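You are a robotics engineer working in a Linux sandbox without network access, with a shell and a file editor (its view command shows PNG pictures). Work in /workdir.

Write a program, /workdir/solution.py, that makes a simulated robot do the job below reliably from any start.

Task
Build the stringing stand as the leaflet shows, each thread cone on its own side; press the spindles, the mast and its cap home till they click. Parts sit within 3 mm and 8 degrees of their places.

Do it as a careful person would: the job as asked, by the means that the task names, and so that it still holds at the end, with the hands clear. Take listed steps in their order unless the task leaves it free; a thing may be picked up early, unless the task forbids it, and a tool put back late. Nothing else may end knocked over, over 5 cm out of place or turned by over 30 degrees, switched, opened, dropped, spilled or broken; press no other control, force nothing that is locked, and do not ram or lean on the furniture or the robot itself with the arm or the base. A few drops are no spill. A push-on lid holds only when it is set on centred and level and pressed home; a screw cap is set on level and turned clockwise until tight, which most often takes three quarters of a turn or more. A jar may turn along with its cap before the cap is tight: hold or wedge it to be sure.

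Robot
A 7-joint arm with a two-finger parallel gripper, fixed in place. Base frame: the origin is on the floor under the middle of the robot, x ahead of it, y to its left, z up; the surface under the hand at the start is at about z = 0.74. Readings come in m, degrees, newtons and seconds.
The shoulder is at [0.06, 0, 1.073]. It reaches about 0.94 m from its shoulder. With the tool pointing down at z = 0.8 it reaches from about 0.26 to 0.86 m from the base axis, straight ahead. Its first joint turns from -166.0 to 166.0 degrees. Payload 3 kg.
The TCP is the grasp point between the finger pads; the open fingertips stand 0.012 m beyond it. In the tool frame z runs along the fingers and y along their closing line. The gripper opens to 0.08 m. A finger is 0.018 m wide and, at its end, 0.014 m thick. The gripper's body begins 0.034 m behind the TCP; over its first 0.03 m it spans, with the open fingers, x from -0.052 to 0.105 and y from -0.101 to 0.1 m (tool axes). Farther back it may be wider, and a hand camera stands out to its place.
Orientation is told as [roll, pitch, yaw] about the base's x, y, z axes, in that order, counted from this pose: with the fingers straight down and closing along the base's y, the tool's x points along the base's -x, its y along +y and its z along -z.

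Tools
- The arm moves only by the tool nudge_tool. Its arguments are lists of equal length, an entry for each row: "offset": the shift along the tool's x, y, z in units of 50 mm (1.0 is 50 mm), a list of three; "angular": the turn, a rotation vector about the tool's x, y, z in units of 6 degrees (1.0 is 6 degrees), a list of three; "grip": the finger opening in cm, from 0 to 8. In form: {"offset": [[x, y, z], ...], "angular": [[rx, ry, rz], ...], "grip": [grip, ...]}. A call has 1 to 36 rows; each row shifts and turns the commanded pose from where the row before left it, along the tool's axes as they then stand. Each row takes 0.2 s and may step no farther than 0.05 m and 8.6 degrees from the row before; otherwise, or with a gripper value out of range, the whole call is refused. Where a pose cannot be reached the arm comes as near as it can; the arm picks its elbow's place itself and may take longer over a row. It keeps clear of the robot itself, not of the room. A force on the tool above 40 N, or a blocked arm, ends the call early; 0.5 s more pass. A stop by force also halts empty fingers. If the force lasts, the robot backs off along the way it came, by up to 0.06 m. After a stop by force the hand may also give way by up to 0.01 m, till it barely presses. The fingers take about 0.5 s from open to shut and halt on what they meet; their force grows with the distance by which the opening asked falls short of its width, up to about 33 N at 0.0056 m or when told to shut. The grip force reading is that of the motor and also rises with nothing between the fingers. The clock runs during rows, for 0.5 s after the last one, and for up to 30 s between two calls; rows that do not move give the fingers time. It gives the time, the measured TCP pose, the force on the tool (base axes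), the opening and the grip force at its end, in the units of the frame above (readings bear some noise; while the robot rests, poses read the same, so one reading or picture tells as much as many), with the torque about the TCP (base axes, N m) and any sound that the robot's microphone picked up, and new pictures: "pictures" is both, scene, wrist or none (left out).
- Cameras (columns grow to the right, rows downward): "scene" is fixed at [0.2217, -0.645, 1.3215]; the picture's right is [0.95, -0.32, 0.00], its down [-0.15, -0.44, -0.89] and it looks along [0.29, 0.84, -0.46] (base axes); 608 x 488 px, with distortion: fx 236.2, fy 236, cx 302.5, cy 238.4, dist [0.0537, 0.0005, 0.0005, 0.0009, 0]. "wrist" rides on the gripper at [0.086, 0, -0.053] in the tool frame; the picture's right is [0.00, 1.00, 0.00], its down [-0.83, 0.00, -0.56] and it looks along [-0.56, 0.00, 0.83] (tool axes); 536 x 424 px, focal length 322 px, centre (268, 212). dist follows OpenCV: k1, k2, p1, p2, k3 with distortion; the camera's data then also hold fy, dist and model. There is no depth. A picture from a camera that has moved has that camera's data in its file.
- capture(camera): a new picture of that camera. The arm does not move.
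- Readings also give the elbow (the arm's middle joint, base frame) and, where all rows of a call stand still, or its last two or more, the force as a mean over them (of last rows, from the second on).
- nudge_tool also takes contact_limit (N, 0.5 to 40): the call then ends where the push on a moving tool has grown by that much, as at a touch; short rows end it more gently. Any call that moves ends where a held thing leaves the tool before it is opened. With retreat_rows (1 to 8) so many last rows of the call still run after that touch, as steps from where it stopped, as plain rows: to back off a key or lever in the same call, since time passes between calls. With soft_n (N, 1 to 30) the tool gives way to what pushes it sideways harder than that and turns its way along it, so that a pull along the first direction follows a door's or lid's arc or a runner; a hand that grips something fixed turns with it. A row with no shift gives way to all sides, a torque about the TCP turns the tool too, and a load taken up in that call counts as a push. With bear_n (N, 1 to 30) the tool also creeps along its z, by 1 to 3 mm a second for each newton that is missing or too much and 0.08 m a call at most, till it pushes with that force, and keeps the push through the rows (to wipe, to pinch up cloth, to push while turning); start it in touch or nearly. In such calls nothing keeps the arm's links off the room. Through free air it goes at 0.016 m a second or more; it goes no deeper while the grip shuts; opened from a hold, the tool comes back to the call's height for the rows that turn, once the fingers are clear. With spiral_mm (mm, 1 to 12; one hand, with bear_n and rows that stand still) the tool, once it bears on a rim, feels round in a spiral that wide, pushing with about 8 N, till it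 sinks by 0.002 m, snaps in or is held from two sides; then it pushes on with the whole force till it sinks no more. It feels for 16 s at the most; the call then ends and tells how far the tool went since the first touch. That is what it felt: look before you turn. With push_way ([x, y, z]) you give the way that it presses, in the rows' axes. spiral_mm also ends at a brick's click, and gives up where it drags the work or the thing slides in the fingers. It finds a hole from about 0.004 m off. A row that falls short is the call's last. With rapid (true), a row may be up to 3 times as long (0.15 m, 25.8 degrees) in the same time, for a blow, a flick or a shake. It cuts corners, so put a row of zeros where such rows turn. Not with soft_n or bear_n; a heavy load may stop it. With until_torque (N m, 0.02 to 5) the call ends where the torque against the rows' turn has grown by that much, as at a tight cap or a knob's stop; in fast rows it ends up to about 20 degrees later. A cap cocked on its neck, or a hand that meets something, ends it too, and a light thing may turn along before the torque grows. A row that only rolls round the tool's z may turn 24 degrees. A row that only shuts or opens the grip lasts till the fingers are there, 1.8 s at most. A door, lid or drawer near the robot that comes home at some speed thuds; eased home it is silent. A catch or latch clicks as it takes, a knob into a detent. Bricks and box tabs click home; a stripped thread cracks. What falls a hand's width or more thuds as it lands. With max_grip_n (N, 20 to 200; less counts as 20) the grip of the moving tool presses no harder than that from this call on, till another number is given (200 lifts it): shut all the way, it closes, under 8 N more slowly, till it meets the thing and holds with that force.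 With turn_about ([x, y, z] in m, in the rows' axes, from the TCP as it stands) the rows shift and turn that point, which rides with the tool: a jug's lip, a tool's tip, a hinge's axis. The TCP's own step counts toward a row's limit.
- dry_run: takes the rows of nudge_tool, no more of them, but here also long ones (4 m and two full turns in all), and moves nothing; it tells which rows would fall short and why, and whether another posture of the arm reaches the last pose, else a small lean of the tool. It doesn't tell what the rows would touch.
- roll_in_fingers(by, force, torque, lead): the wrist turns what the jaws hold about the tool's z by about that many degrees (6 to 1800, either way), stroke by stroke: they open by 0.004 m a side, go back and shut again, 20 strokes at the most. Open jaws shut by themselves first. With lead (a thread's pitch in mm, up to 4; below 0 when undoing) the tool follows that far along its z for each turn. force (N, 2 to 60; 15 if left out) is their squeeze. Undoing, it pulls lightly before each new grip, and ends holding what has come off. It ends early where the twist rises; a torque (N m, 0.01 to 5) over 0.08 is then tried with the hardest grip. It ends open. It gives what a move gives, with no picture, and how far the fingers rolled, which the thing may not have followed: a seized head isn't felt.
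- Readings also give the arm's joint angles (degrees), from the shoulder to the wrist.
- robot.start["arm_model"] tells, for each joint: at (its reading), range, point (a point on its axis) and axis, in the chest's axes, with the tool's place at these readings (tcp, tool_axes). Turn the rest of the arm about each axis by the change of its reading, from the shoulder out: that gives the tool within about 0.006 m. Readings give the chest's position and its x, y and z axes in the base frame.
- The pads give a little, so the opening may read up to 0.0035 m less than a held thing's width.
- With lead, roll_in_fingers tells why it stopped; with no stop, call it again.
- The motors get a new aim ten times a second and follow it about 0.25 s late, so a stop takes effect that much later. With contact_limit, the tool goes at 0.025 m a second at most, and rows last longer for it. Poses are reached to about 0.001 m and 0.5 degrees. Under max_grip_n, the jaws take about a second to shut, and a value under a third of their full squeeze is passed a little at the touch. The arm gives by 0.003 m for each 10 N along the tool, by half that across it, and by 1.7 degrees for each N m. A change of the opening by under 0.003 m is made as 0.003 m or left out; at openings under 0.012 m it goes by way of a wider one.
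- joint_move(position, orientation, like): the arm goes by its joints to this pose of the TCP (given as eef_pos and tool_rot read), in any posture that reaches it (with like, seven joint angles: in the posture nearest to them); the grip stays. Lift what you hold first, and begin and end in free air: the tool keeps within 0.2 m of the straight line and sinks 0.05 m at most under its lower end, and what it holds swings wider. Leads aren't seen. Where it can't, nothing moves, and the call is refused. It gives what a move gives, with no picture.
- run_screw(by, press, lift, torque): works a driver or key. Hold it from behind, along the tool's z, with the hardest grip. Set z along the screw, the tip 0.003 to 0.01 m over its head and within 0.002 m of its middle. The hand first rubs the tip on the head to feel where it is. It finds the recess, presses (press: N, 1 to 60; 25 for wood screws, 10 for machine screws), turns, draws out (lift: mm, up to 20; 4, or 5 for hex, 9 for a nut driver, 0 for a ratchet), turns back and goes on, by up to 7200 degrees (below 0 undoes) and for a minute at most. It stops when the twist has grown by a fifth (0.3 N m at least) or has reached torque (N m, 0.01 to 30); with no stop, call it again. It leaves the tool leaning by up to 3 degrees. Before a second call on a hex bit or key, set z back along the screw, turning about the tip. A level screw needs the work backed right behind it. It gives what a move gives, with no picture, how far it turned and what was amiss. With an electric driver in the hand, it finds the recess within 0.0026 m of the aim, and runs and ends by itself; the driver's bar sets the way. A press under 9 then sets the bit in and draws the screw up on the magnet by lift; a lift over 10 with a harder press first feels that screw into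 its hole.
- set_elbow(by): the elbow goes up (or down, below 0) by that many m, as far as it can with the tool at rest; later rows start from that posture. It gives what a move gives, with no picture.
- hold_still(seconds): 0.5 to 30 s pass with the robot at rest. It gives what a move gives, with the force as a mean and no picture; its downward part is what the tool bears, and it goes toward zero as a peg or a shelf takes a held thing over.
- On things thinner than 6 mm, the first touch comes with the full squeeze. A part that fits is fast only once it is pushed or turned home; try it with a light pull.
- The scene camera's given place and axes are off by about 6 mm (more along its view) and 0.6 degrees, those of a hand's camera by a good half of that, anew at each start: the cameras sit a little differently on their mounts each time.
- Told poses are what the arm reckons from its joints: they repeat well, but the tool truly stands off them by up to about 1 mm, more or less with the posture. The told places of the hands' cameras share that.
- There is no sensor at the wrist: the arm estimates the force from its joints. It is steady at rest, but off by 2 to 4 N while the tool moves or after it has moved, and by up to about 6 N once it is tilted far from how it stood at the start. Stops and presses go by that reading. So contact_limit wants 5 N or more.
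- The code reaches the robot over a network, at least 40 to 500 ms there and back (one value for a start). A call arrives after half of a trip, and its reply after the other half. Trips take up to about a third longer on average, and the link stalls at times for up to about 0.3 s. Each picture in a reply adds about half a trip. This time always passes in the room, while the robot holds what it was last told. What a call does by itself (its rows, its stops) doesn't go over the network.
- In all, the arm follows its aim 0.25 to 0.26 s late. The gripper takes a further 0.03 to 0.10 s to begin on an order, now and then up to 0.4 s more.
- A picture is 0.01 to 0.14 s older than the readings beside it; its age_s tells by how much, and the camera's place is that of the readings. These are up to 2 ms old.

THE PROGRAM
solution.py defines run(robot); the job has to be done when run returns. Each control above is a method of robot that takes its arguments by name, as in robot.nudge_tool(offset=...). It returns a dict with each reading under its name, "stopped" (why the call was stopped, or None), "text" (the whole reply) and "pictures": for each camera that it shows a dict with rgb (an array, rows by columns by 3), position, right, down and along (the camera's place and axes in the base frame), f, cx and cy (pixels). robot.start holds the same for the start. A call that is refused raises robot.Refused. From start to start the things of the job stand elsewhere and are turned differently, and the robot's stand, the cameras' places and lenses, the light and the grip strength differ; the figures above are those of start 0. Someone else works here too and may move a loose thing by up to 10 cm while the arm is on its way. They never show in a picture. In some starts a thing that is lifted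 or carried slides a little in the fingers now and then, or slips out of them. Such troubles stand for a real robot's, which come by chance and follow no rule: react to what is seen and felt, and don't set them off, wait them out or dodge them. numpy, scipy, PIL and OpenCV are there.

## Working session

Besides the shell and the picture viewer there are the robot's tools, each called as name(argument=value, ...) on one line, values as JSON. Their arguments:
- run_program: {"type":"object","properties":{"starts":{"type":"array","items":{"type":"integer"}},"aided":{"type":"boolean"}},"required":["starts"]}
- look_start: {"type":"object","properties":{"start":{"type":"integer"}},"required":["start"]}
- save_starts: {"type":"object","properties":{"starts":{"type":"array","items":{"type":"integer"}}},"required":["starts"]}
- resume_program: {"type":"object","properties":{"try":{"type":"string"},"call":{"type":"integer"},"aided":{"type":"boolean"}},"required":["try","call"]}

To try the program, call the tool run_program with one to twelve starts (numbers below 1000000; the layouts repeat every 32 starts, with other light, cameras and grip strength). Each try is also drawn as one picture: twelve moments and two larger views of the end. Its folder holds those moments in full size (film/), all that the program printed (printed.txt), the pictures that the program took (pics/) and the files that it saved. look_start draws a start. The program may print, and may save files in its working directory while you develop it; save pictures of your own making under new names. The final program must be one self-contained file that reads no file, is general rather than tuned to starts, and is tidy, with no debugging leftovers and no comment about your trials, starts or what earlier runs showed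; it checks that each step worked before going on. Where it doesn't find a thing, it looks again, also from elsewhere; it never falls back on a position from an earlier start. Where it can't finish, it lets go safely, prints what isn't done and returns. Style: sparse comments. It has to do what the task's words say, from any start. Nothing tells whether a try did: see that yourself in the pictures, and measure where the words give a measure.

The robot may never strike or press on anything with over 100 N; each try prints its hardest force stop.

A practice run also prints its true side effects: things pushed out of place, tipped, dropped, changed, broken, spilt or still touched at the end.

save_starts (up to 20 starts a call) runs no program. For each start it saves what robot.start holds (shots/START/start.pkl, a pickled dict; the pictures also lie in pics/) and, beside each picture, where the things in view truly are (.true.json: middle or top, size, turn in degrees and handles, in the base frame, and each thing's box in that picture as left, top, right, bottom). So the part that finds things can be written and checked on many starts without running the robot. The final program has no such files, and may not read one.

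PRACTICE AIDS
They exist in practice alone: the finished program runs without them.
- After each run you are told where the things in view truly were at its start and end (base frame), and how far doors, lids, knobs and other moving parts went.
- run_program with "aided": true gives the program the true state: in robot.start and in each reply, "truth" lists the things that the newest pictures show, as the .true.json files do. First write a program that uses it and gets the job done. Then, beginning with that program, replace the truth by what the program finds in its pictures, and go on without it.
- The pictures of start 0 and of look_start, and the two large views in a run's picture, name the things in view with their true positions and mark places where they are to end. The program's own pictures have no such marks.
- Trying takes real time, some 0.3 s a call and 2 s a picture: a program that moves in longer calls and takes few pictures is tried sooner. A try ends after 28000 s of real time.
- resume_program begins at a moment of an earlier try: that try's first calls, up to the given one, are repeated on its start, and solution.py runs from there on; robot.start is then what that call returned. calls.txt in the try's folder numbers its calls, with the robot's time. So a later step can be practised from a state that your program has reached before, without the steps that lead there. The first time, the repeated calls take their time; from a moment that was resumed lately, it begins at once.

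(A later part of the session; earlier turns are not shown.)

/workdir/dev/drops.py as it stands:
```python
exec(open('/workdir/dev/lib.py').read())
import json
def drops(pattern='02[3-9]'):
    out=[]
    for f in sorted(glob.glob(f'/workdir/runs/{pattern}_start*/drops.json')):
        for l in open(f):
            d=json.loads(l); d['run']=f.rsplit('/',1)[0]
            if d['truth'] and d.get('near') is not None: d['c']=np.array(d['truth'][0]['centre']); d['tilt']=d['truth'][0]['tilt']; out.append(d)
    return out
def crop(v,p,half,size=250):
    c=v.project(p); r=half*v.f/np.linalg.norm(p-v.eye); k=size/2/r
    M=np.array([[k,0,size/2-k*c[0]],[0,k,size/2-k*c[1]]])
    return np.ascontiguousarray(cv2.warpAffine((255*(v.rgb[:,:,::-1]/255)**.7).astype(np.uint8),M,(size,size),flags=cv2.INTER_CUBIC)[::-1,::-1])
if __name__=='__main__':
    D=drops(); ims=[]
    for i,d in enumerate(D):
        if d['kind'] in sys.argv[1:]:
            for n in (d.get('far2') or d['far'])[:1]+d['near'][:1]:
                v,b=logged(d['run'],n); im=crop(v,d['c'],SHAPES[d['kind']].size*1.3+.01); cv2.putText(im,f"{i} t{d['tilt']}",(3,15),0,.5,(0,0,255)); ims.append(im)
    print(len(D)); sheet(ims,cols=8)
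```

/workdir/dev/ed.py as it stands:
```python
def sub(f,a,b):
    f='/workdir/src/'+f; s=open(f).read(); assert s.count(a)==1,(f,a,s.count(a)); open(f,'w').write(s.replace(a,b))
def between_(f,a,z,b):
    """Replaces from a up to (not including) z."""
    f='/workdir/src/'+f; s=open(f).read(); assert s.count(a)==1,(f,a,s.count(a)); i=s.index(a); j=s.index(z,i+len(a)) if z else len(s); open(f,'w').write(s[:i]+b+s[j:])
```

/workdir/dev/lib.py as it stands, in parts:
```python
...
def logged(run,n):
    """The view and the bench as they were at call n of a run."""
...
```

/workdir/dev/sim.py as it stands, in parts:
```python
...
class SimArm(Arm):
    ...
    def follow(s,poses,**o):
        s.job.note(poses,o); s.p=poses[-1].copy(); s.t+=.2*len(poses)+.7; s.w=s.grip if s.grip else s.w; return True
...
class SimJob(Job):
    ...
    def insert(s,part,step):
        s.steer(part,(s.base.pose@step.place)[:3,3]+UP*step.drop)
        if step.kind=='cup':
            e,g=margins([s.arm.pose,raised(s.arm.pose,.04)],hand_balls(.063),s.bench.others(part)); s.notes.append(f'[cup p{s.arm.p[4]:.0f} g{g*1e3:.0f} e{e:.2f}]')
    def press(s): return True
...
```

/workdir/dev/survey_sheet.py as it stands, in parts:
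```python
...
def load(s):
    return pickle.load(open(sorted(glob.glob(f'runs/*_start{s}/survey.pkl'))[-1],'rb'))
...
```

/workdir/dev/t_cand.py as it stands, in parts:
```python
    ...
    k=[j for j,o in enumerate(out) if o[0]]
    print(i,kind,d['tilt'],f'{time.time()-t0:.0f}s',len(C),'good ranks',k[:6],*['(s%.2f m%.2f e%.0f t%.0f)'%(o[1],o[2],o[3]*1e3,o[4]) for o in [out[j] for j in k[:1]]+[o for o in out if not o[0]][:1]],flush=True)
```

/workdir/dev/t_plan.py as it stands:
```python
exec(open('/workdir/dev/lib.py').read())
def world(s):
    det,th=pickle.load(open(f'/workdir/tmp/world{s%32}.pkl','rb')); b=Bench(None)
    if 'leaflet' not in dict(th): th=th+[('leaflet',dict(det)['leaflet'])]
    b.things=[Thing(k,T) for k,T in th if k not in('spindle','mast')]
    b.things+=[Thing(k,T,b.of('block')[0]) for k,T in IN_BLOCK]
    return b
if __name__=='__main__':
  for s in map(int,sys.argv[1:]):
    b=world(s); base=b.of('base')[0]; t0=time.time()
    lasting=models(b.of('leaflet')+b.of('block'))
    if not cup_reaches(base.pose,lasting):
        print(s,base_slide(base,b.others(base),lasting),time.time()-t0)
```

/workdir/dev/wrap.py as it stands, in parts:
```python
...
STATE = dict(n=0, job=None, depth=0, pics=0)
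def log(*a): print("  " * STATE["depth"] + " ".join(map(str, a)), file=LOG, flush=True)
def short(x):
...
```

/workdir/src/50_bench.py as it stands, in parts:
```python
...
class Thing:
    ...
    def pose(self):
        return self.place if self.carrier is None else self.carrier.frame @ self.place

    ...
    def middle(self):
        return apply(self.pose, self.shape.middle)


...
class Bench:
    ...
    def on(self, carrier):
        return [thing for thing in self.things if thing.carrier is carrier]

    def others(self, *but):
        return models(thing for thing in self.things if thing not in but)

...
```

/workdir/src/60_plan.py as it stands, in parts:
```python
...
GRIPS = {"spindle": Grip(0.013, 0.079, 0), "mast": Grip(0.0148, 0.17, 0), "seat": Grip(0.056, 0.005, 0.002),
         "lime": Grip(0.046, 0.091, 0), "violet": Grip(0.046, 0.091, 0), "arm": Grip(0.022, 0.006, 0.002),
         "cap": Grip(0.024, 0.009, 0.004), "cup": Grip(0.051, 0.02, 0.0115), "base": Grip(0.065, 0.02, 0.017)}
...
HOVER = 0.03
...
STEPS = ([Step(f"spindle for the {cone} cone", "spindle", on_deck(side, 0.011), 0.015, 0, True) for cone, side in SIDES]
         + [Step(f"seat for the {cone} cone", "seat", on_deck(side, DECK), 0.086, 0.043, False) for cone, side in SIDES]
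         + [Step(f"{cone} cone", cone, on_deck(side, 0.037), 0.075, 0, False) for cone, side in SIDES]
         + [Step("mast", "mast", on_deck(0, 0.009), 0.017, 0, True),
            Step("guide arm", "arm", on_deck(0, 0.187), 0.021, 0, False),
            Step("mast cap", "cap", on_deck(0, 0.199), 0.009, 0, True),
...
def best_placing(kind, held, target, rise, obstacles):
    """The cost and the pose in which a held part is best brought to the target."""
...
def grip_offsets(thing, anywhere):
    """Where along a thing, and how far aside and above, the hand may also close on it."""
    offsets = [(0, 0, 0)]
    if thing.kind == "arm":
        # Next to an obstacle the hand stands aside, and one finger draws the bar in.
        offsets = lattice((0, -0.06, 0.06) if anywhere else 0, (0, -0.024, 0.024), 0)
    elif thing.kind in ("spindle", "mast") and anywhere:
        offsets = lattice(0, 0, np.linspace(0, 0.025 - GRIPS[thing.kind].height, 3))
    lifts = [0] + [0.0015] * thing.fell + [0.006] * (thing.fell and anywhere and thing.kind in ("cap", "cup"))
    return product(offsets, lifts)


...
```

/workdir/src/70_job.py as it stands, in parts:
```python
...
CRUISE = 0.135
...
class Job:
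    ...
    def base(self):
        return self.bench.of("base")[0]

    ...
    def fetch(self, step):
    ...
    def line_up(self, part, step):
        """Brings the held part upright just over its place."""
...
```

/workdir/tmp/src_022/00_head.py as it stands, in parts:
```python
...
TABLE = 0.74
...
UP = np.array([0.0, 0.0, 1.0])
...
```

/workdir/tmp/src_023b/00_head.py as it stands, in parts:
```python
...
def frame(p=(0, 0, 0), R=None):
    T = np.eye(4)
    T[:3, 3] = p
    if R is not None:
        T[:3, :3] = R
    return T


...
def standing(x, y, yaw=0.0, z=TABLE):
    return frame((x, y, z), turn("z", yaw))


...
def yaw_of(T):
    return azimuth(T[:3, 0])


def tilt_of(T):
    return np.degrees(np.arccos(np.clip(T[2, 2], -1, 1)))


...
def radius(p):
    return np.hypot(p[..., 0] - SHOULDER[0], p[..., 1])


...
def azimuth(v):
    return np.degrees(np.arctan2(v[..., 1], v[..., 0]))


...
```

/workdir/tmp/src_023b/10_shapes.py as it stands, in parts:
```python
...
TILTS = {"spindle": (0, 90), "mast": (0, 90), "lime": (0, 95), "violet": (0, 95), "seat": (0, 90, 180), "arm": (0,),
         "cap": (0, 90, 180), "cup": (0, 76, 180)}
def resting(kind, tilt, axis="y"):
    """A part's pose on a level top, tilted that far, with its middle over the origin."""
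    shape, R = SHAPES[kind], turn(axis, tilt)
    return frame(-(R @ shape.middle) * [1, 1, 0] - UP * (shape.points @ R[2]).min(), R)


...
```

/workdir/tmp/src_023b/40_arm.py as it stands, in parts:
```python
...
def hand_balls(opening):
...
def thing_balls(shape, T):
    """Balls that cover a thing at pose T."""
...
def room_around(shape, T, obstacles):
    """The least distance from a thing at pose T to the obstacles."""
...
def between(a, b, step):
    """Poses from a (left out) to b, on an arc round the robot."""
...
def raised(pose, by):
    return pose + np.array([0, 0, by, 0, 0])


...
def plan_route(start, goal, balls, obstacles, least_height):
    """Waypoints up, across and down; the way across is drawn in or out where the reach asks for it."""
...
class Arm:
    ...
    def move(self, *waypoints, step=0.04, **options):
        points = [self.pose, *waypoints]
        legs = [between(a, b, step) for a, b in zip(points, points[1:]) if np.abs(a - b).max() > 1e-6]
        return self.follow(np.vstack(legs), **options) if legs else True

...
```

```bash
cd /workdir && export OMP_NUM_THREADS=1 && cat dev/t_fall.py dev/sim_shake.py; (timeout 560 python3 dev/sim.py 22 6 $(seq 10 4 31) > tmp/simA.txt 2>&1 & timeout 560 python3 dev/sim.py 31 $(seq 7 2 29) > tmp/simB.txt 2>&1; wait); cat tmp/simA.txt tmp/simB.txt | sort -n
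```

```text
exec(open('/workdir/dev/drops.py').read().split("if __name__")[0])
D=drops(); sel=[i for i in range(len(D)) if len(sys.argv)<3 or str(i) in sys.argv[2:] or D[i]['kind'] in sys.argv[2:]]
for i in sel[int(sys.argv[1])::2]:
    d=D[i]; kind=d['kind']; t0=time.time()
    L=[logged(d['run'],n) for n in d.get('far2') or d['far']]; views=[l[0] for l in L]; b=L[0][1]; part=b.things[d['index']]
    for e in D[:i]:
        if e['run']==d['run'] and 'T' not in e:
            try: e['T']=pickle.load(open(f"/workdir/tmp/fall{D.index(e)}.pkl",'rb'))
            except Exception: pass
    if kind!='mast': b.things+=[Thing(e['kind'],e['T']) for e in D[:i] if e['run']==d['run'] and 'T' in e]
    c=d['c'] if 'far2' in d else np.array(d['where'])
    s=lambda vs:'s%.2f m%.0f e%.0f t%.0f'%(*b.agreement(vs,part,part.pose),np.linalg.norm(part.middle-d['c'])*1e3,tilt_of(part.pose))
    ok=b.find_fallen(views,part,b.sightings(views,part,c,.18)); a=s(views); t1=time.time()
    nv=[logged(d['run'],n)[0] for n in d['near']] if i not in (14,20,26) else []
    ok2=ok and b.tell_ends(nv,views,part)
    good=ok2 and np.linalg.norm(part.middle-d['c'])<.005 and abs(tilt_of(part.pose)-d['tilt'])<8
    if good: pickle.dump(part.pose,open(f'/workdir/tmp/fall{i}.pkl','wb'))
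    print(i,kind,d['tilt'],'ok ' if good else 'BAD',ok,a,'|',len(nv),ok2,s(nv+views),'%.0f+%.0fs'%(t1-t0,time.time()-t1),flush=True)
exec(open('/workdir/dev/sim.py').read().split("if __name__=='__main__':\n    for s in map")[0])
for seed in map(int,sys.argv[1:]):
    rng=np.random.default_rng(seed)
    def shake(j,st):
        if rng.random()>.6: return
        parts=[t for t in j.bench.of(st.kind) if t.carrier is not j.base]
        t=parts[rng.integers(len(parts))]; t=t.carrier or t
        if t.kind=='block' and rng.random()>.3: return
        for _ in range(50):
            a=rng.uniform(0,6.283); d=rng.uniform(.05,.1)
            T=frame((d*np.cos(a),d*np.sin(a),0))@t.pose@frame(R=turn('z',rng.uniform(-10,10)))
            if .27<radius(T[:3,3])<max(.86,radius(t.middle)) and room_around(t.shape,T,j.bench.others(t,*j.bench.on(t)))>.01:
                t.place=T; j.last=f'{t.kind} r{radius(T[:3,3]):.2f} y{wrap(yaw_of(T)-bearing(T[:3,3]),180):.0f} room{room_around(t.shape,T,j.bench.others(t,*j.bench.on(t)))*1e3:.0f}'; return
    j,t=play(seed%32,shake)
    notes=[n for n in j.notes if not n.startswith('[cup')]
    if notes: print(seed,*notes,j.last if 'FAIL' in ''.join(notes) else '',flush=True)
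6 33s relay-arm@0 [cup p-20 g12 e0.43]
7 32s relay-cap@0 [cup p-20 g11 e0.50]
9 25s [cup p-30 g12 e0.65]
10 25s [cup p-25 g12 e0.55]
11 35s [cup p50 g12 e0.66]
13 31s [cup p-20 g11 e0.25]
14 33s [cup p50 g12 e2.13]
15 32s [cup p-15 g9 e0.44]
17 33s [cup p-20 g12 e0.50]
18 29s [cup p50 g12 e0.60]
19 31s [cup p50 g13 e1.58]
21 27s [cup p-15 g9 e0.43]
22 38s relay-arm@0 [cup p-20 g12 e0.58] slid 16cm -0
22 38s relay-arm@0 [cup p-20 g12 e0.58] slid 16cm -0
23 23s [cup p-20 g12 e0.45]
25 22s [cup p-20 g11 e0.44]
26 37s [cup p-15 g9 e0.57]
27 20s [cup p-15 g9 e0.46]
29 21s [cup p50 g11 e1.78]
30 31s [cup p-25 g12 e0.53]
31 39s [cup p-25 g12 e0.76] slid 10cm 10
```

```bash
cd /workdir && export OMP_NUM_THREADS=1 && cat > dev/sim_fall.py <<'E'
exec(open('/workdir/dev/sim.py').read().rsplit('if __name__',1)[0])
exec(open('/workdir/dev/drops.py').read().split("\n",1)[1].split("if __name__")[0])
import os
class FallJob(SimJob):
    def retrace(s,part):
        if getattr(part,'laid',0):
            t=tilt_of(part.pose); rest=min(TILTS[part.kind],key=lambda r:abs(r-t))
            part.place=standing(*part.middle[:2],azimuth(part.pose[:3,2]) if rest%180 else yaw_of(part.pose))@resting(part.kind,rest); part.laid=0
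        return True
    def put_down(s,part,T=None):
        s.notes.append(f'p{s.arm.p[4]:.0f}'); SimJob.put_down(s,part,T); part.laid=1; s.notes.append(f'p{s.arm.p[4]:.0f}')
    def topple(s,part):
        r=Job.topple(s,part); s.notes.append(f'topple {r}')
        if r: part.place=standing(*part.middle[:2],yaw_of(part.pose))
        return r
    def make_room(s,step): pass
def attempt(b,part,label):
    j=FallJob(b); t0=time.time(); part.fell=True
    done=sum(t.kind==part.kind for t in b.on(j.base)); st=[x for x in STEPS if x.kind==part.kind][done]
    try:
        p=j.fetch(st); j.line_up(p,st); j.notes.append('ok' if p is part else 'OTHER')
    except Trouble as e: j.notes.append(f'FAIL {e}')
    print(label,f'{time.time()-t0:.0f}s',*j.notes,flush=True)
if __name__=='__main__':
    D=drops(); sel=[i for i in range(len(D)) if len(sys.argv)<3 or str(i) in sys.argv[2:] or D[i]['kind'] in sys.argv[2:]]
    for i in sel[int(sys.argv[1])::2]:
        if not os.path.exists(f'/workdir/tmp/fall{i}.pkl'): continue
        d=D[i]; v,b=logged(d['run'],d['far'][0]); part=b.things[d['index']]; part.place=pickle.load(open(f'/workdir/tmp/fall{i}.pkl','rb'))
        m=part.middle
        attempt(b,part,f"{i} {part.kind} t{tilt_of(part.pose):.0f} r{radius(m):.2f} z{m[2]-TABLE:.3f} room{room_around(part.shape,part.pose,b.others(part))*1e3:.0f}")
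E
(timeout 570 python3 dev/sim_fall.py 0 > tmp/simA.txt 2>&1 & timeout 570 python3 dev/sim_fall.py 1 > tmp/simB.txt 2>&1; wait); cat tmp/simA.txt tmp/simB.txt | sort -k2,2 -k1,1n
```

```text
0 arm t7 r0.46 z0.012 room3 7s p25 relay-arm@0 p22 ok
9 arm t5 r0.60 z0.014 room0 8s p5 relay-arm@0 p10 ok
27 arm t7 r0.49 z0.006 room9 4s p15 relay-arm@0 p15 ok
58 arm t89 r0.51 z0.012 room53 3s topple True ok
1 cap t90 r0.68 z0.012 room45 26s p40 relay-cap@20 p-30 ok
7 cap t0 r0.52 z0.009 room19 2s ok
10 cap t1 r0.60 z0.037 room1 4s ok
16 cap t0 r0.52 z0.010 room79 2s ok
22 cap t178 r0.57 z0.017 room-4 18s FAIL the hand can't get at it
24 cap t1 r0.70 z0.010 room40 3s ok
32 cap t1 r0.69 z0.037 room2 2s ok
38 cap t90 r0.63 z0.011 room12 9s p-15 relay-cap@20 p56 ok
44 cap t91 r0.46 z0.012 room35 9s p-25 relay-cap@20 p46 ok
50 cap t1 r0.54 z0.036 room1 2s ok
57 cap t0 r0.83 z0.010 room67 1s ok
59 cap t0 r0.71 z0.010 room157 2s ok
2 cup t0 r0.60 z0.013 room165 6s ok
8 cup t0 r0.65 z0.028 room-2 4s ok
11 cup t2 r0.45 z0.014 room85 6s ok
17 cup t1 r0.54 z0.013 room1 10s p15 relay-lime@0 p15 ok
23 cup t1 r0.55 z0.022 room2 3s ok
25 cup t0 r0.68 z0.013 room105 7s ok
33 cup t1 r0.69 z0.040 room1 3s ok
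39 cup t167 r0.44 z0.019 room1 29s p-15 relay-cup@100 p52 p50 relay-cup@0 p-26 ok
45 cup t1 r0.60 z0.013 room22 4s ok
51 cup t12 r0.54 z0.018 room0 3s ok
56 cup t18 r0.39 z0.027 room-4 3s ok
60 cup t0 r0.74 z0.014 room63 6s ok
55 lime t0 r0.56 z0.059 room83 2s ok
14 mast t0 r0.75 z0.097 room17 1s ok
20 mast t0 r0.70 z0.098 room8 1s ok
26 mast t0 r0.67 z0.098 room6 1s ok
30 mast t90 r0.73 z0.036 room5 10s p-10 relay-mast@90 p-10 p40 relay-mast@0 p-50 ok
36 mast t91 r0.46 z0.034 room-0 3s p40 relay-mast@0 p-51 ok
42 mast t83 r0.70 z0.029 room-1 2s p-20 relay-mast@0 p62 ok
48 mast t91 r0.71 z0.009 room8 2s p-30 relay-mast@0 p61 ok
53 mast t90 r0.44 z0.032 room-1 3s p55 relay-mast@0 mast:fast g8 e0.95 p-35 ok
6 seat t0 r0.47 z0.011 room76 3s ok
15 seat t1 r0.60 z0.026 room-1 3s ok
21 seat t1 r0.68 z0.010 room22 3s ok
31 seat t0 r0.61 z0.011 room33 3s ok
37 seat t12 r0.51 z0.016 room1 2s ok
43 seat t0 r0.51 z0.011 room49 3s ok
49 seat t0 r0.63 z0.011 room53 2s ok
54 seat t157 r0.60 z0.012 room1 29s p-15 relay-seat@90 p52 p45 relay-seat@20 p-25 ok
3 spindle t0 r0.64 z0.077 room-0 7s ok
4 spindle t106 r0.69 z0.017 room0 31s p15 relay-spindle@90 p-1 p40 relay-spindle@0 p-50 ok
12 spindle t0 r0.76 z0.050 room20 4s ok
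18 spindle t0 r0.64 z0.077 room1 4s ok
19 spindle t0 r0.67 z0.051 room5 2s ok
28 spindle t90 r0.65 z0.034 room1 8s p50 relay-spindle@0 p-40 ok
34 spindle t90 r0.49 z0.033 room0 7s p40 relay-spindle@0 p-50 ok
40 spindle t90 r0.64 z0.007 room7 6s p-30 relay-spindle@0 p60 ok
41 spindle t90 r0.57 z0.006 room-0 3s FAIL the hand can't get at it
46 spindle t0 r0.64 z0.077 room0 3s ok
52 spindle t90 r0.53 z0.007 room0 16s p0 relay-spindle@90 p0 p45 relay-spindle@0 p-45 ok
```

```bash
cd /workdir && export OMP_NUM_THREADS=1 && python3 - <<'E'
exec(open('dev/ed.py').read())
sub('60_plan.py','''[0.006] * (thing.fell and anywhere and thing.kind in ("cap", "cup"))''','''[0.006, 0.01] * (thing.fell and anywhere and thing.kind in ("cap", "cup"))''')
E
cat > dev/dropper.py <<'E'


# ---- development: lets parts fall on their way
_line_up = Job.line_up
DROP = {}
def line_up(self, part, step):
    arm = self.arm
    if not DROP:
        DROP["rng"] = rng = np.random.default_rng(int(abs(arm.robot.start["pictures"]["scene"]["rgb"].astype(float).sum())) % 100003)
        DROP["steps"] = {STEPS[i].name for i in rng.choice(10, 3, replace=False, p=np.array([2, 2, 1, 1, 1, 1, 3, 1.5, 1.5, 1.5]) / 15.5)}
    rng = DROP["rng"]
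    if step.name in DROP["steps"]:
        DROP["steps"].remove(step.name)
        rise = step.entry - step.drop + HOVER
        cost, pose = best_placing(part.kind, part.place, frame(UP * step.drop) @ self.base.pose @ step.place, rise, self.bench.others(part))
        balls = np.vstack([hand_balls(arm.opening), thing_balls(part.shape, part.place)])
        route = [arm.pose, *plan_route(arm.pose, raised(pose, rise + .03), balls, self.bench.others(part), CRUISE)]
        poses = np.vstack([between(a, b, .04) for a, b in zip(route, route[1:]) if np.abs(a - b).max() > 1e-6])
        n = max(1, int(len(poses) * rng.uniform(.25, .8)))
        lean = rng.choice([0, 20, -20])
        poses[:n + 3, 4] += lean * np.minimum(np.arange(1, len(poses[:n + 3]) + 1) / max(n, 5), 1)
        arm.follow(poses[:n])
        least, arm.least_opening, arm.grip = arm.least_opening, 0, min(.08, GRIPS[part.kind].width + .012)
        print(f"#{STATE['n']} DROP {part.kind} {lean}"); log("DROP", short(part))
        arm.follow(poses[n:n + 3])
        arm.least_opening, arm.grip = least, 0
        arm.move(raised(arm.pose, .02), step=.004)
    return _line_up(self, part, step)
Job.line_up = line_up
E
sh mk.sh dev/wrap.py dev/dropper.py; python3 dev/sim_fall.py 0 22
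```

```text
22 cap t178 r0.57 z0.017 room-4 19s FAIL the hand can't get at it
```

run_program(starts=[74,75,76,77,78,79,80,81,82,83,118,127])

```text
start 74: the program ran to its end; ended at 815 s after 222 calls; force stops 0; side effects: none; picture: runs/024_start74/film.png
truly, at the start (base frame, m): stringing stand base middle [0.503, -0.446, 0.753], turned -126.0 degrees; cone seat middle [0.27, -0.366, 0.751], turned -122.0 degrees; lime thread cone middle [0.523, -0.148, 0.798], turned -72.0 degrees; cone seat middle [0.596, -0.257, 0.751], turned -156.0 degrees; violet thread cone middle [0.417, -0.261, 0.798], turned 173.0 degrees; thread guide arm middle [0.194, -0.593, 0.746], turned -124.0 degrees; small bead cup middle [0.724, -0.467, 0.753], turned -168.0 degrees; cone spindle middle [0.354, -0.61, 0.803], turned -136.0 degrees; cone spindle middle [0.314, -0.648, 0.803], turned -136.0 degrees; square mast middle [0.274, -0.686, 0.85], turned -136.0 degrees; mast cap middle [0.434, -0.627, 0.75], turned 156.0 degrees; spindle block middle [0.314, -0.648, 0.754], turned -136.0 degrees
truly, at the end (base frame, m): stringing stand base middle [0.503, -0.446, 0.753], turned -126.0 degrees; cone seat middle [0.27, -0.366, 0.751], turned -122.0 degrees; lime thread cone middle [0.523, -0.148, 0.798], turned -72.0 degrees; cone seat middle [0.596, -0.257, 0.751], turned -156.0 degrees; violet thread cone middle [0.417, -0.261, 0.798], turned 173.0 degrees; thread guide arm middle [0.194, -0.593, 0.746], turned -124.0 degrees; cone spindle middle [0.458, -0.58, 0.747], turned 58.0 degrees; square mast middle [0.274, -0.686, 0.85], turned -136.0 degrees; mast cap middle [0.434, -0.627, 0.75], turned 156.0 degrees; stringing stand leaflet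 middle [0.539, -0.725, 0.873], turned -133.0 degrees; spindle block middle [0.314, -0.649, 0.754], turned -136.0 degrees
#24 travel: it slipped in the fingers
#107 DROP spindle 20
#109 mount: it slipped in the fingers
#125 fetch: the hand can't get at it
#141 fetch: the hand can't get at it
#157 fetch: the hand can't get at it
#173 fetch: the hand can't get at it
#189 fetch: the hand can't get at it
#205 fetch: the hand can't get at it
#221 fetch: the hand can't get at it
Stopped: the hand can't get at it
Not done: spindle for the violet cone (the hand can't get at it)
Not done: seat for the lime cone (not begun)
Not done: seat for the violet cone (not begun)
Not done: lime cone (not begun)
Not done: violet cone (not begun)
Not done: mast (not begun)
Not done: guide arm (not begun)
Not done: mast cap (not begun)
Not done: bead cup (not begun)
222 calls 72 pics 1852s cpu 369s

start 75: the program ran to its end; ended at 1012 s after 391 calls; force stops 0; side effects: none; picture: runs/024_start75/film.png
truly, at the start (base frame, m): stringing stand base middle [0.455, -0.127, 0.753], turned 169.0 degrees; cone seat middle [0.615, 0.058, 0.751], turned -63.0 degrees; lime thread cone middle [0.597, 0.196, 0.798], turned 86.0 degrees; cone seat middle [0.459, 0.042, 0.751], turned 167.0 degrees; violet thread cone middle [0.545, 0.33, 0.798], turned 36.0 degrees; thread guide arm middle [0.629, -0.357, 0.746], turned -87.0 degrees; small bead cup middle [0.46, 0.177, 0.753], turned 114.0 degrees; cone spindle middle [0.51, -0.263, 0.803], turned -86.0 degrees; cone spindle middle [0.514, -0.318, 0.803], turned -86.0 degrees; square mast middle [0.517, -0.373, 0.85], turned -86.0 degrees; mast cap middle [0.729, -0.049, 0.75], turned -46.0 degrees
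truly, at the end (base frame, m): stringing stand base middle [0.455, -0.127, 0.753], turned 169.0 degrees; cone seat middle [0.52, -0.161, 0.777], turned -46.0 degrees; lime thread cone middle [0.521, -0.161, 0.835], turned 24.0 degrees; cone seat middle [0.383, -0.133, 0.777], turned 122.0 degrees; violet thread cone middle [0.383, -0.133, 0.835], turned -20.0 degrees; thread guide arm middle [0.451, -0.147, 0.932], turned -12.0 degrees; small bead cup middle [0.462, -0.093, 0.761], turned 149.0 degrees; square mast middle [0.451, -0.147, 0.849], turned 79.0 degrees; mast cap middle [0.451, -0.147, 0.948], turned -62.0 degrees; spindle block middle [0.514, -0.318, 0.754], turned -86.0 degrees
#50 DROP spindle 0
#52 mount: it slipped in the fingers
#219 DROP mast 0
#221 mount: it slipped in the fingers
#301 DROP arm 20
#303 mount: it slipped in the fingers
The stand is built.
391 calls 98 pics 1947s cpu 342s

start 76: the program ran to its end; ended at 1894 s after 633 calls; force stops 0; side effects: none; picture: runs/024_start76/film.png
truly, at the start (base frame, m): stringing stand base middle [0.451, 0.238, 0.753], turned -140.0 degrees; cone seat middle [0.218, 0.482, 0.751], turned 145.0 degrees; lime thread cone middle [0.405, 0.459, 0.798], turned -69.0 degrees; cone seat middle [0.287, 0.584, 0.751], turned -118.0 degrees; violet thread cone middle [0.543, 0.535, 0.798], turned -124.0 degrees; thread guide arm middle [0.671, 0.192, 0.746], turned 165.0 degrees; small bead cup middle [0.389, 0.607, 0.753], turned -9.0 degrees; cone spindle middle [0.728, 0.297, 0.803], turned -13.0 degrees; cone spindle middle [0.782, 0.284, 0.803], turned -13.0 degrees; square mast middle [0.836, 0.272, 0.85], turned -13.0 degrees; mast cap middle [0.333, 0.401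, 0.75], turned 146.0 degrees
truly, at the end (base frame, m): stringing stand base middle [0.451, 0.239, 0.753], turned -140.0 degrees; cone seat middle [0.517, 0.268, 0.777], turned 45.0 degrees; lime thread cone middle [0.517, 0.268, 0.835], turned -92.0 degrees; cone seat middle [0.409, 0.178, 0.777], turned 152.0 degrees; violet thread cone middle [0.41, 0.178, 0.835], turned -121.0 degrees; thread guide arm middle [0.463, 0.224, 0.932], turned -140.0 degrees; small bead cup middle [0.428, 0.265, 0.761], turned -17.0 degrees; square mast middle [0.463, 0.223, 0.849], turned 130.0 degrees; mast cap middle [0.463, 0.223, 0.948], turned 114.0 degrees
#73 DROP seat 0
#75 mount: it slipped in the fingers
#163 DROP violet 0
#165 mount: it slipped in the fingers
#209 DROP mast 0
#211 mount: it slipped in the fingers
#234 take_hold: the grip missed
#344 fetch: the hand can't get at it
#360 fetch: the hand can't get at it
#391 fetch: the hand can't get at it
The stand is built.
633 calls 175 pics 2865s cpu 914s

start 77: the program ran to its end; ended at 725 s after 338 calls; force stops 0; side effects: none; picture: runs/024_start77/film.png
truly, at the start (base frame, m): stringing stand base middle [0.618, -0.029, 0.753], turned -157.0 degrees; cone seat middle [0.396, 0.015, 0.751], turned -161.0 degrees; lime thread cone middle [0.709, 0.154, 0.798], turned -68.0 degrees; cone seat middle [0.624, 0.269, 0.751], turned -55.0 degrees; violet thread cone middle [0.744, 0.365, 0.798], turned 77.0 degrees; thread guide arm middle [0.612, -0.257, 0.746], turned -86.0 degrees; small bead cup middle [0.467, 0.343, 0.753], turned -162.0 degrees; cone spindle middle [0.758, -0.194, 0.803], turned -95.0 degrees; cone spindle middle [0.754, -0.249, 0.803], turned -95.0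 degrees; square mast middle [0.749, -0.304, 0.85], turned -95.0 degrees; mast cap middle [0.422, -0.177, 0.75], turned 7.0 degrees
truly, at the end (base frame, m): stringing stand base middle [0.618, -0.029, 0.753], turned -157.0 degrees; cone seat middle [0.562, -0.075, 0.777], turned -167.0 degrees; lime thread cone middle [0.691, -0.02, 0.835], turned -83.0 degrees; violet thread cone middle [0.563, -0.074, 0.835], turned -50.0 degrees; thread guide arm middle [0.626, -0.048, 0.932], turned 23.0 degrees; small bead cup middle [0.604, 0.004, 0.761], turned -61.0 degrees; square mast middle [0.626, -0.047, 0.849], turned -157.0 degrees; mast cap middle [0.626, -0.047, 0.948], turned 41.0 degrees
#53 DROP spindle 0
#55 mount: it slipped in the fingers
#225 DROP arm 20
#227 mount: it slipped in the fingers
#300 DROP cup 0
#302 mount: it slipped in the fingers
The stand is built.
338 calls 79 pics 1466s cpu 213s

start 78: the program ran to its end; ended at 697 s after 338 calls; force stops 0; side effects: none; picture: runs/024_start78/film.png
truly, at the start (base frame, m): stringing stand base middle [0.275, -0.398, 0.753], turned 61.0 degrees; cone seat middle [0.467, -0.199, 0.751], turned 68.0 degrees; lime thread cone middle [0.632, -0.445, 0.799], turned -131.0 degrees; cone seat middle [0.552, -0.301, 0.751], turned 57.0 degrees; violet thread cone middle [0.464, -0.584, 0.798], turned -83.0 degrees; thread guide arm middle [0.538, -0.495, 0.746], turned 119.0 degrees; small bead cup middle [0.742, -0.282, 0.753], turned -13.0 degrees; cone spindle middle [0.313, -0.685, 0.803], turned -147.0 degrees; cone spindle middle [0.267, -0.714, 0.803], turned -147.0 degrees; square mast middle [0.22, -0.744, 0.85], turned -147.0 degrees; mast cap middle [0.38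, -0.554, 0.75], turned 141.0 degrees
truly, at the end (base frame, m): stringing stand base middle [0.275, -0.398, 0.753], turned 61.0 degrees; lime thread cone middle [0.224, -0.449, 0.835], turned 162.0 degrees; violet thread cone middle [0.291, -0.328, 0.835], turned -136.0 degrees; thread guide arm middle [0.257, -0.389, 0.932], turned 61.0 degrees; small bead cup middle [0.306, -0.415, 0.761], turned -128.0 degrees; square mast middle [0.257, -0.389, 0.849], turned 151.0 degrees; mast cap middle [0.257, -0.389, 0.948], turned 35.0 degrees
#104 DROP seat 20
#106 mount: it slipped in the fingers
#153 DROP lime -20
#155 mount: it slipped in the fingers
#297 DROP cup -20
#299 mount: it slipped in the fingers
The stand is built.
338 calls 80 pics 1361s cpu 195s

start 79: the program ran to its end; ended at 571 s after 139 calls; force stops 0; side effects: none; picture: runs/024_start79/film.png
truly, at the start (base frame, m): stringing stand base middle [0.614, 0.005, 0.753], turned -84.0 degrees; cone seat middle [0.737, -0.149, 0.751], turned 3.0 degrees; lime thread cone middle [0.717, 0.373, 0.798], turned 5.0 degrees; cone seat middle [0.573, 0.324, 0.751], turned -132.0 degrees; violet thread cone middle [0.441, -0.019, 0.798], turned 160.0 degrees; thread guide arm middle [0.575, -0.29, 0.746], turned -79.0 degrees; small bead cup middle [0.435, 0.133, 0.753], turned -136.0 degrees; cone spindle middle [0.667, -0.251, 0.803], turned -89.0 degrees; cone spindle middle [0.669, -0.306, 0.803], turned -89.0 degrees; square mast middle [0.67, -0.361, 0.85], turned -89.0 degrees; mast cap middle [0.75, -0.26, 0.75], turned -137.0 degrees
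truly, at the end (base frame, m): stringing stand base middle [0.614, 0.005, 0.753], turned -84.0 degrees; cone seat middle [0.737, -0.149, 0.751], turned 3.0 degrees; lime thread cone middle [0.717, 0.373, 0.798], turned 5.0 degrees; cone seat middle [0.573, 0.324, 0.751], turned -132.0 degrees; violet thread cone middle [0.441, -0.019, 0.798], turned 160.0 degrees; thread guide arm middle [0.575, -0.29, 0.746], turned -79.0 degrees; small bead cup middle [0.435, 0.133, 0.753], turned -136.0 degrees; cone spindle middle [0.674, -0.146, 0.79], turned -96.0 degrees; cone spindle middle [0.669, -0.306, 0.803], turned -89.0 degrees; square mast middle [0.67, -0.361, 0.85], turned -89.0 degrees; mast cap middle [0.75, -0.26, 0.75], turned -137.0 degrees; stringing stand leaflet middle [0.926, -0.143, 0.873], turned -87.0 degrees; spindle block middle [0.669, -0.306, 0.754], turned -89.0 degrees
#24 DROP spindle 0
#26 mount: it slipped in the fingers
#42 fetch: the hand can't get at it
#58 fetch: the hand can't get at it
#74 fetch: the hand can't get at it
#90 fetch: the hand can't get at it
#106 fetch: the hand can't get at it
#122 fetch: the hand can't get at it
#138 fetch: the hand can't get at it
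Stopped: the hand can't get at it
Not done: spindle for the lime cone (the hand can't get at it)
Not done: spindle for the violet cone (not begun)
Not done: seat for the lime cone (not begun)
Not done: seat for the violet cone (not begun)
Not done: lime cone (not begun)
Not done: violet cone (not begun)
Not done: mast (not begun)
Not done: guide arm (not begun)
Not done: mast cap (not begun)
Not done: bead cup (not begun)
139 calls 51 pics 1498s cpu 278s

start 80: the program ran to its end; ended at 574 s after 143 calls; force stops 0; side effects: none; picture: runs/024_start80/film.png
truly, at the start (base frame, m): stringing stand base middle [0.536, -0.103, 0.753], turned -44.0 degrees; cone seat middle [0.491, 0.314, 0.751], turned -23.0 degrees; lime thread cone middle [0.736, 0.224, 0.798], turned -90.0 degrees; cone seat middle [0.712, 0.117, 0.751], turned -110.0 degrees; violet thread cone middle [0.612, 0.192, 0.798], turned 72.0 degrees; thread guide arm middle [0.512, -0.366, 0.746], turned 160.0 degrees; small bead cup middle [0.733, 0.339, 0.753], turned -118.0 degrees; cone spindle middle [0.715, -0.288, 0.803], turned -69.0 degrees; cone spindle middle [0.734, -0.339, 0.803], turned -69.0 degrees; square mast middle [0.754, -0.391, 0.85], turned -69.0 degrees; mast cap middle [0.702, 0.008, 0.75], turned 6.0 degrees
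truly, at the end (base frame, m): stringing stand base middle [0.536, -0.103, 0.753], turned -44.0 degrees; cone seat middle [0.491, 0.314, 0.751], turned -23.0 degrees; lime thread cone middle [0.736, 0.224, 0.798], turned -90.0 degrees; cone seat middle [0.712, 0.117, 0.751], turned -110.0 degrees; violet thread cone middle [0.612, 0.192, 0.798], turned 72.0 degrees; thread guide arm middle [0.512, -0.366, 0.746], turned 160.0 degrees; small bead cup middle [0.733, 0.339, 0.753], turned -118.0 degrees; cone spindle middle [0.606, -0.236, 0.746], turned -15.0 degrees; cone spindle middle [0.734, -0.339, 0.803], turned -69.0 degrees; square mast middle [0.754, -0.391, 0.85], turned -69.0 degrees; mast cap middle [0.702, 0.008, 0.75], turned 6.0 degrees; stringing stand leaflet middle [0.909, -0.016, 0.873], turned -88.0 degrees; spindle block middle [0.734, -0.339, 0.754], turned -69.0 degrees
#28 DROP spindle -20
#30 mount: it slipped in the fingers
#46 fetch: the hand can't get at it
#62 fetch: the hand can't get at it
#78 fetch: the hand can't get at it
#94 fetch: the hand can't get at it
#110 fetch: the hand can't get at it
#126 fetch: the hand can't get at it
#142 fetch: the hand can't get at it
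Stopped: the hand can't get at it
Not done: spindle for the lime cone (the hand can't get at it)
Not done: spindle for the violet cone (not begun)
Not done: seat for the lime cone (not begun)
Not done: seat for the violet cone (not begun)
Not done: lime cone (not begun)
Not done: violet cone (not begun)
Not done: mast (not begun)
Not done: guide arm (not begun)
Not done: mast cap (not begun)
Not done: bead cup (not begun)
143 calls 53 pics 1354s cpu 242s

start 81: the program ran to its end; ended at 1216 s after 442 calls; force stops 0; side effects: none; picture: runs/024_start81/film.png
truly, at the start (base frame, m): stringing stand base middle [0.62, -0.1, 0.753], turned -90.0 degrees; cone seat middle [0.572, 0.304, 0.751], turned 99.0 degrees; lime thread cone middle [0.481, -0.012, 0.798], turned -14.0 degrees; cone seat middle [0.741, 0.08, 0.751], turned -38.0 degrees; violet thread cone middle [0.768, -0.126, 0.798], turned 144.0 degrees; thread guide arm middle [0.439, -0.386, 0.746], turned -80.0 degrees; small bead cup middle [0.662, 0.403, 0.753], turned -138.0 degrees; cone spindle middle [0.67, -0.283, 0.803], turned -112.0 degrees; cone spindle middle [0.649, -0.334, 0.803], turned -112.0 degrees; square mast middle [0.629, -0.385, 0.85], turned -112.0 degrees; mast cap middle [0.742, -0.205, 0.75], turned 4.0 degrees
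truly, at the end (base frame, m): stringing stand base middle [0.62, -0.1, 0.753], turned -90.0 degrees; lime thread cone middle [0.64, -0.031, 0.835], turned -16.0 degrees; violet thread cone middle [0.64, -0.171, 0.835], turned 90.0 degrees; thread guide arm middle [0.641, -0.1, 0.932], turned 90.0 degrees; square mast middle [0.64, -0.1, 0.849], turned -91.0 degrees; stringing stand leaflet middle [0.941, -0.085, 0.873], turned -87.0 degrees; spindle block middle [0.649, -0.334, 0.754], turned -112.0 degrees
#24 DROP spindle -20
#26 mount: it slipped in the fingers
#154 DROP seat 0
#156 mount: it slipped in the fingers
#297 DROP cap -20
#299 mount: it slipped in the fingers
#320 take_hold: the fingers met something
#341 take_hold: the fingers met something
#362 take_hold: the fingers met something
#383 take_hold: the fingers met something
#399 fetch: the hand can't get at it
#420 take_hold: the fingers met something
#441 take_hold: the fingers met something
Stopped: the fingers met something
Not done: mast cap (the fingers met something)
Not done: bead cup (not begun)
442 calls 120 pics 2053s cpu 413s

start 82: the program ran to its end; ended at 1530 s after 532 calls; force stops 0; side effects: none; picture: runs/024_start82/film.png
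truly, at the start (base frame, m): stringing stand base middle [0.529, 0.348, 0.753], turned -129.0 degrees; cone seat middle [0.527, 0.642, 0.751], turned -155.0 degrees; lime thread cone middle [0.347, 0.609, 0.798], turned -130.0 degrees; cone seat middle [0.35, 0.793, 0.751], turned 148.0 degrees; violet thread cone middle [0.457, 0.547, 0.798], turned 59.0 degrees; thread guide arm middle [0.704, 0.177, 0.746], turned -76.0 degrees; small bead cup middle [0.208, 0.632, 0.753], turned -48.0 degrees; cone spindle middle [0.778, 0.346, 0.803], turned -62.0 degrees; cone spindle middle [0.803, 0.297, 0.803], turned -62.0 degrees; square mast middle [0.829, 0.248, 0.85], turned -62.0 degrees; mast cap middle [0.39, 0.366, 0.75], turned -147.0 degrees
truly, at the end (base frame, m): stringing stand base middle [0.529, 0.348, 0.753], turned -129.0 degrees; cone seat middle [0.588, 0.39, 0.777], turned 152.0 degrees; lime thread cone middle [0.589, 0.391, 0.835], turned -179.0 degrees; cone seat middle [0.501, 0.28, 0.777], turned -21.0 degrees; violet thread cone middle [0.501, 0.281, 0.835], turned 38.0 degrees; thread guide arm middle [0.545, 0.335, 0.932], turned -128.0 degrees; small bead cup middle [0.502, 0.37, 0.761], turned -50.0 degrees; square mast middle [0.545, 0.335, 0.849], turned 51.0 degrees; mast cap middle [0.545, 0.335, 0.948], turned 164.0 degrees
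#78 DROP seat 20
#80 mount: it slipped in the fingers
#147 DROP lime -20
#149 mount: it slipped in the fingers
#215 DROP mast 20
#217 mount: it slipped in the fingers
#373 fetch: the hand can't get at it
The stand is built.
532 calls 136 pics 2543s cpu 668s

start 83: the program ran to its end; ended at 823 s after 391 calls; force stops 0; side effects: none; picture: runs/024_start83/film.png
truly, at the start (base frame, m): stringing stand base middle [0.534, 0.289, 0.753], turned 46.0 degrees; cone seat middle [0.296, 0.687, 0.751], turned -16.0 degrees; lime thread cone middle [0.426, 0.383, 0.798], turned -9.0 degrees; cone seat middle [0.477, 0.541, 0.751], turned 56.0 degrees; violet thread cone middle [0.659, 0.471, 0.798], turned 110.0 degrees; thread guide arm middle [0.665, 0.03, 0.746], turned 94.0 degrees; small bead cup middle [0.534, 0.449, 0.753], turned 49.0 degrees; cone spindle middle [0.696, 0.255, 0.803], turned -46.0 degrees; cone spindle middle [0.734, 0.216, 0.803], turned -46.0 degrees; square mast middle [0.772, 0.176, 0.85], turned -46.0 degrees; mast cap middle [0.799, 0.3, 0.75], turned -22.0 degrees
truly, at the end (base frame, m): stringing stand base middle [0.534, 0.289, 0.753], turned 46.0 degrees; lime thread cone middle [0.472, 0.253, 0.835], turned -11.0 degrees; cone seat middle [0.471, 0.252, 0.777], turned 35.0 degrees; violet thread cone middle [0.568, 0.352, 0.835], turned 28.0 degrees; thread guide arm middle [0.52, 0.303, 0.932], turned 47.0 degrees; small bead cup middle [0.56, 0.265, 0.761], turned -91.0 degrees; square mast middle [0.52, 0.303, 0.849], turned -44.0 degrees; mast cap middle [0.52, 0.303, 0.948], turned -48.0 degrees; spindle block middle [0.734, 0.216, 0.754], turned -46.0 degrees
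#193 DROP arm 0
#195 mount: it slipped in the fingers
#269 DROP cap 0
#271 mount: it slipped in the fingers
#320 DROP cup 20
#322 mount: it slipped in the fingers
The stand is built.
391 calls 101 pics 1562s cpu 232s

start 118: the program ran to its end; ended at 1552 s after 654 calls; force stops 1, the hardest at 64 N; side effects: none; picture: runs/024_start118/film.png
truly, at the start (base frame, m): stringing stand base middle [0.438, -0.057, 0.753], turned -82.0 degrees; cone seat middle [0.59, 0.162, 0.751], turned 124.0 degrees; lime thread cone middle [0.622, 0.039, 0.798], turned 66.0 degrees; cone seat middle [0.407, 0.147, 0.751], turned 141.0 degrees; violet thread cone middle [0.785, 0.221, 0.798], turned 111.0 degrees; thread guide arm middle [0.56, -0.187, 0.746], turned -91.0 degrees; small bead cup middle [0.686, 0.263, 0.753], turned -77.0 degrees; cone spindle middle [0.659, -0.1, 0.803], turned -76.0 degrees; cone spindle middle [0.672, -0.153, 0.803], turned -76.0 degrees; square mast middle [0.685, -0.207, 0.85], turned -76.0 degrees; mast cap middle [0.619, -0.351, 0.75], turned -142.0 degrees; spindle block middle [0.672, -0.153, 0.754], turned -76.0 degrees
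truly, at the end (base frame, m): stringing stand base middle [0.436, -0.194, 0.753], turned -82.0 degrees; cone seat middle [0.446, -0.121, 0.789], turned 95.0 degrees; lime thread cone middle [0.368, -0.477, 0.798], turned -120.0 degrees; cone seat middle [0.465, -0.26, 0.777], turned 9.0 degrees; violet thread cone middle [0.785, 0.221, 0.798], turned 111.0 degrees; thread guide arm middle [0.454, -0.15, 0.772], turned -33.0 degrees; small bead cup middle [0.686, 0.263, 0.753], turned -77.0 degrees; cone spindle middle [0.446, -0.121, 0.802], turned -138.0 degrees; cone spindle middle [0.465, -0.26, 0.802], turned -49.0 degrees; square mast middle [0.685, -0.207, 0.85], turned -76.0 degrees; mast cap middle [0.619, -0.351, 0.75], turned -142.0 degrees
#39 travel: the arm was stopped on its way
#45 DROP arm 20
#47 mount: it slipped in the fingers
#90 DROP spindle 0
#92 mount: it slipped in the fingers
#230 travel: it slipped in the fingers
#367 insert: it doesn't go in
#489 insert: it doesn't go in
#608 insert: it doesn't go in
#611 travel: it slipped in the fingers
#639 travel: the arm was stopped on its way
#642 line_up: it can't be brought there as it is held
#646 travel: the arm was stopped on its way
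#649 line_up: it can't be brought there as it is held
Stopped: it can't be brought there as it is held
#651 travel: the arm was stopped on its way
Not done: lime cone (it can't be brought there as it is held)
Not done: violet cone (not begun)
Not done: mast (not begun)
Not done: guide arm (not begun)
Not done: mast cap (not begun)
Not done: bead cup (not begun)
654 calls 146 pics 2437s cpu 433s

start 127: the program ran to its end; ended at 1273 s after 444 calls; force stops 0; side effects: none; picture: runs/024_start127/film.png
truly, at the start (base frame, m): stringing stand base middle [0.651, 0.46, 0.753], turned 110.0 degrees; cone seat middle [0.385, 0.443, 0.751], turned -19.0 degrees; lime thread cone middle [0.504, 0.755, 0.798], turned -98.0 degrees; cone seat middle [0.32, 0.617, 0.751], turned -20.0 degrees; violet thread cone middle [0.471, 0.556, 0.798], turned 141.0 degrees; thread guide arm middle [0.542, 0.236, 0.746], turned -29.0 degrees; small bead cup middle [0.398, 0.691, 0.753], turned 108.0 degrees; cone spindle middle [0.747, 0.281, 0.803], turned -11.0 degrees; cone spindle middle [0.801, 0.271, 0.803], turned -11.0 degrees; square mast middle [0.855, 0.26, 0.85], turned -11.0 degrees; mast cap middle [0.721, 0.175, 0.75], turned 2.0 degrees
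truly, at the end (base frame, m): stringing stand base middle [0.573, 0.403, 0.753], turned 120.0 degrees; cone seat middle [0.52, 0.453, 0.777], turned 8.0 degrees; lime thread cone middle [0.59, 0.332, 0.835], turned 96.0 degrees; cone seat middle [0.591, 0.332, 0.777], turned -37.0 degrees; violet thread cone middle [0.521, 0.453, 0.835], turned 138.0 degrees; thread guide arm middle [0.556, 0.393, 0.932], turned -60.0 degrees; small bead cup middle [0.603, 0.42, 0.761], turned -164.0 degrees; square mast middle [0.555, 0.393, 0.849], turned 120.0 degrees; mast cap middle [0.555, 0.393, 0.948], turned 80.0 degrees
#37 DROP spindle 0
#39 mount: it slipped in the fingers
#89 DROP spindle -20
#91 mount: it slipped in the fingers
#292 DROP mast 20
#294 mount: it slipped in the fingers
#372 take_hold: it is not where it was
The stand is built.
444 calls 114 pics 2109s cpu 401s
```

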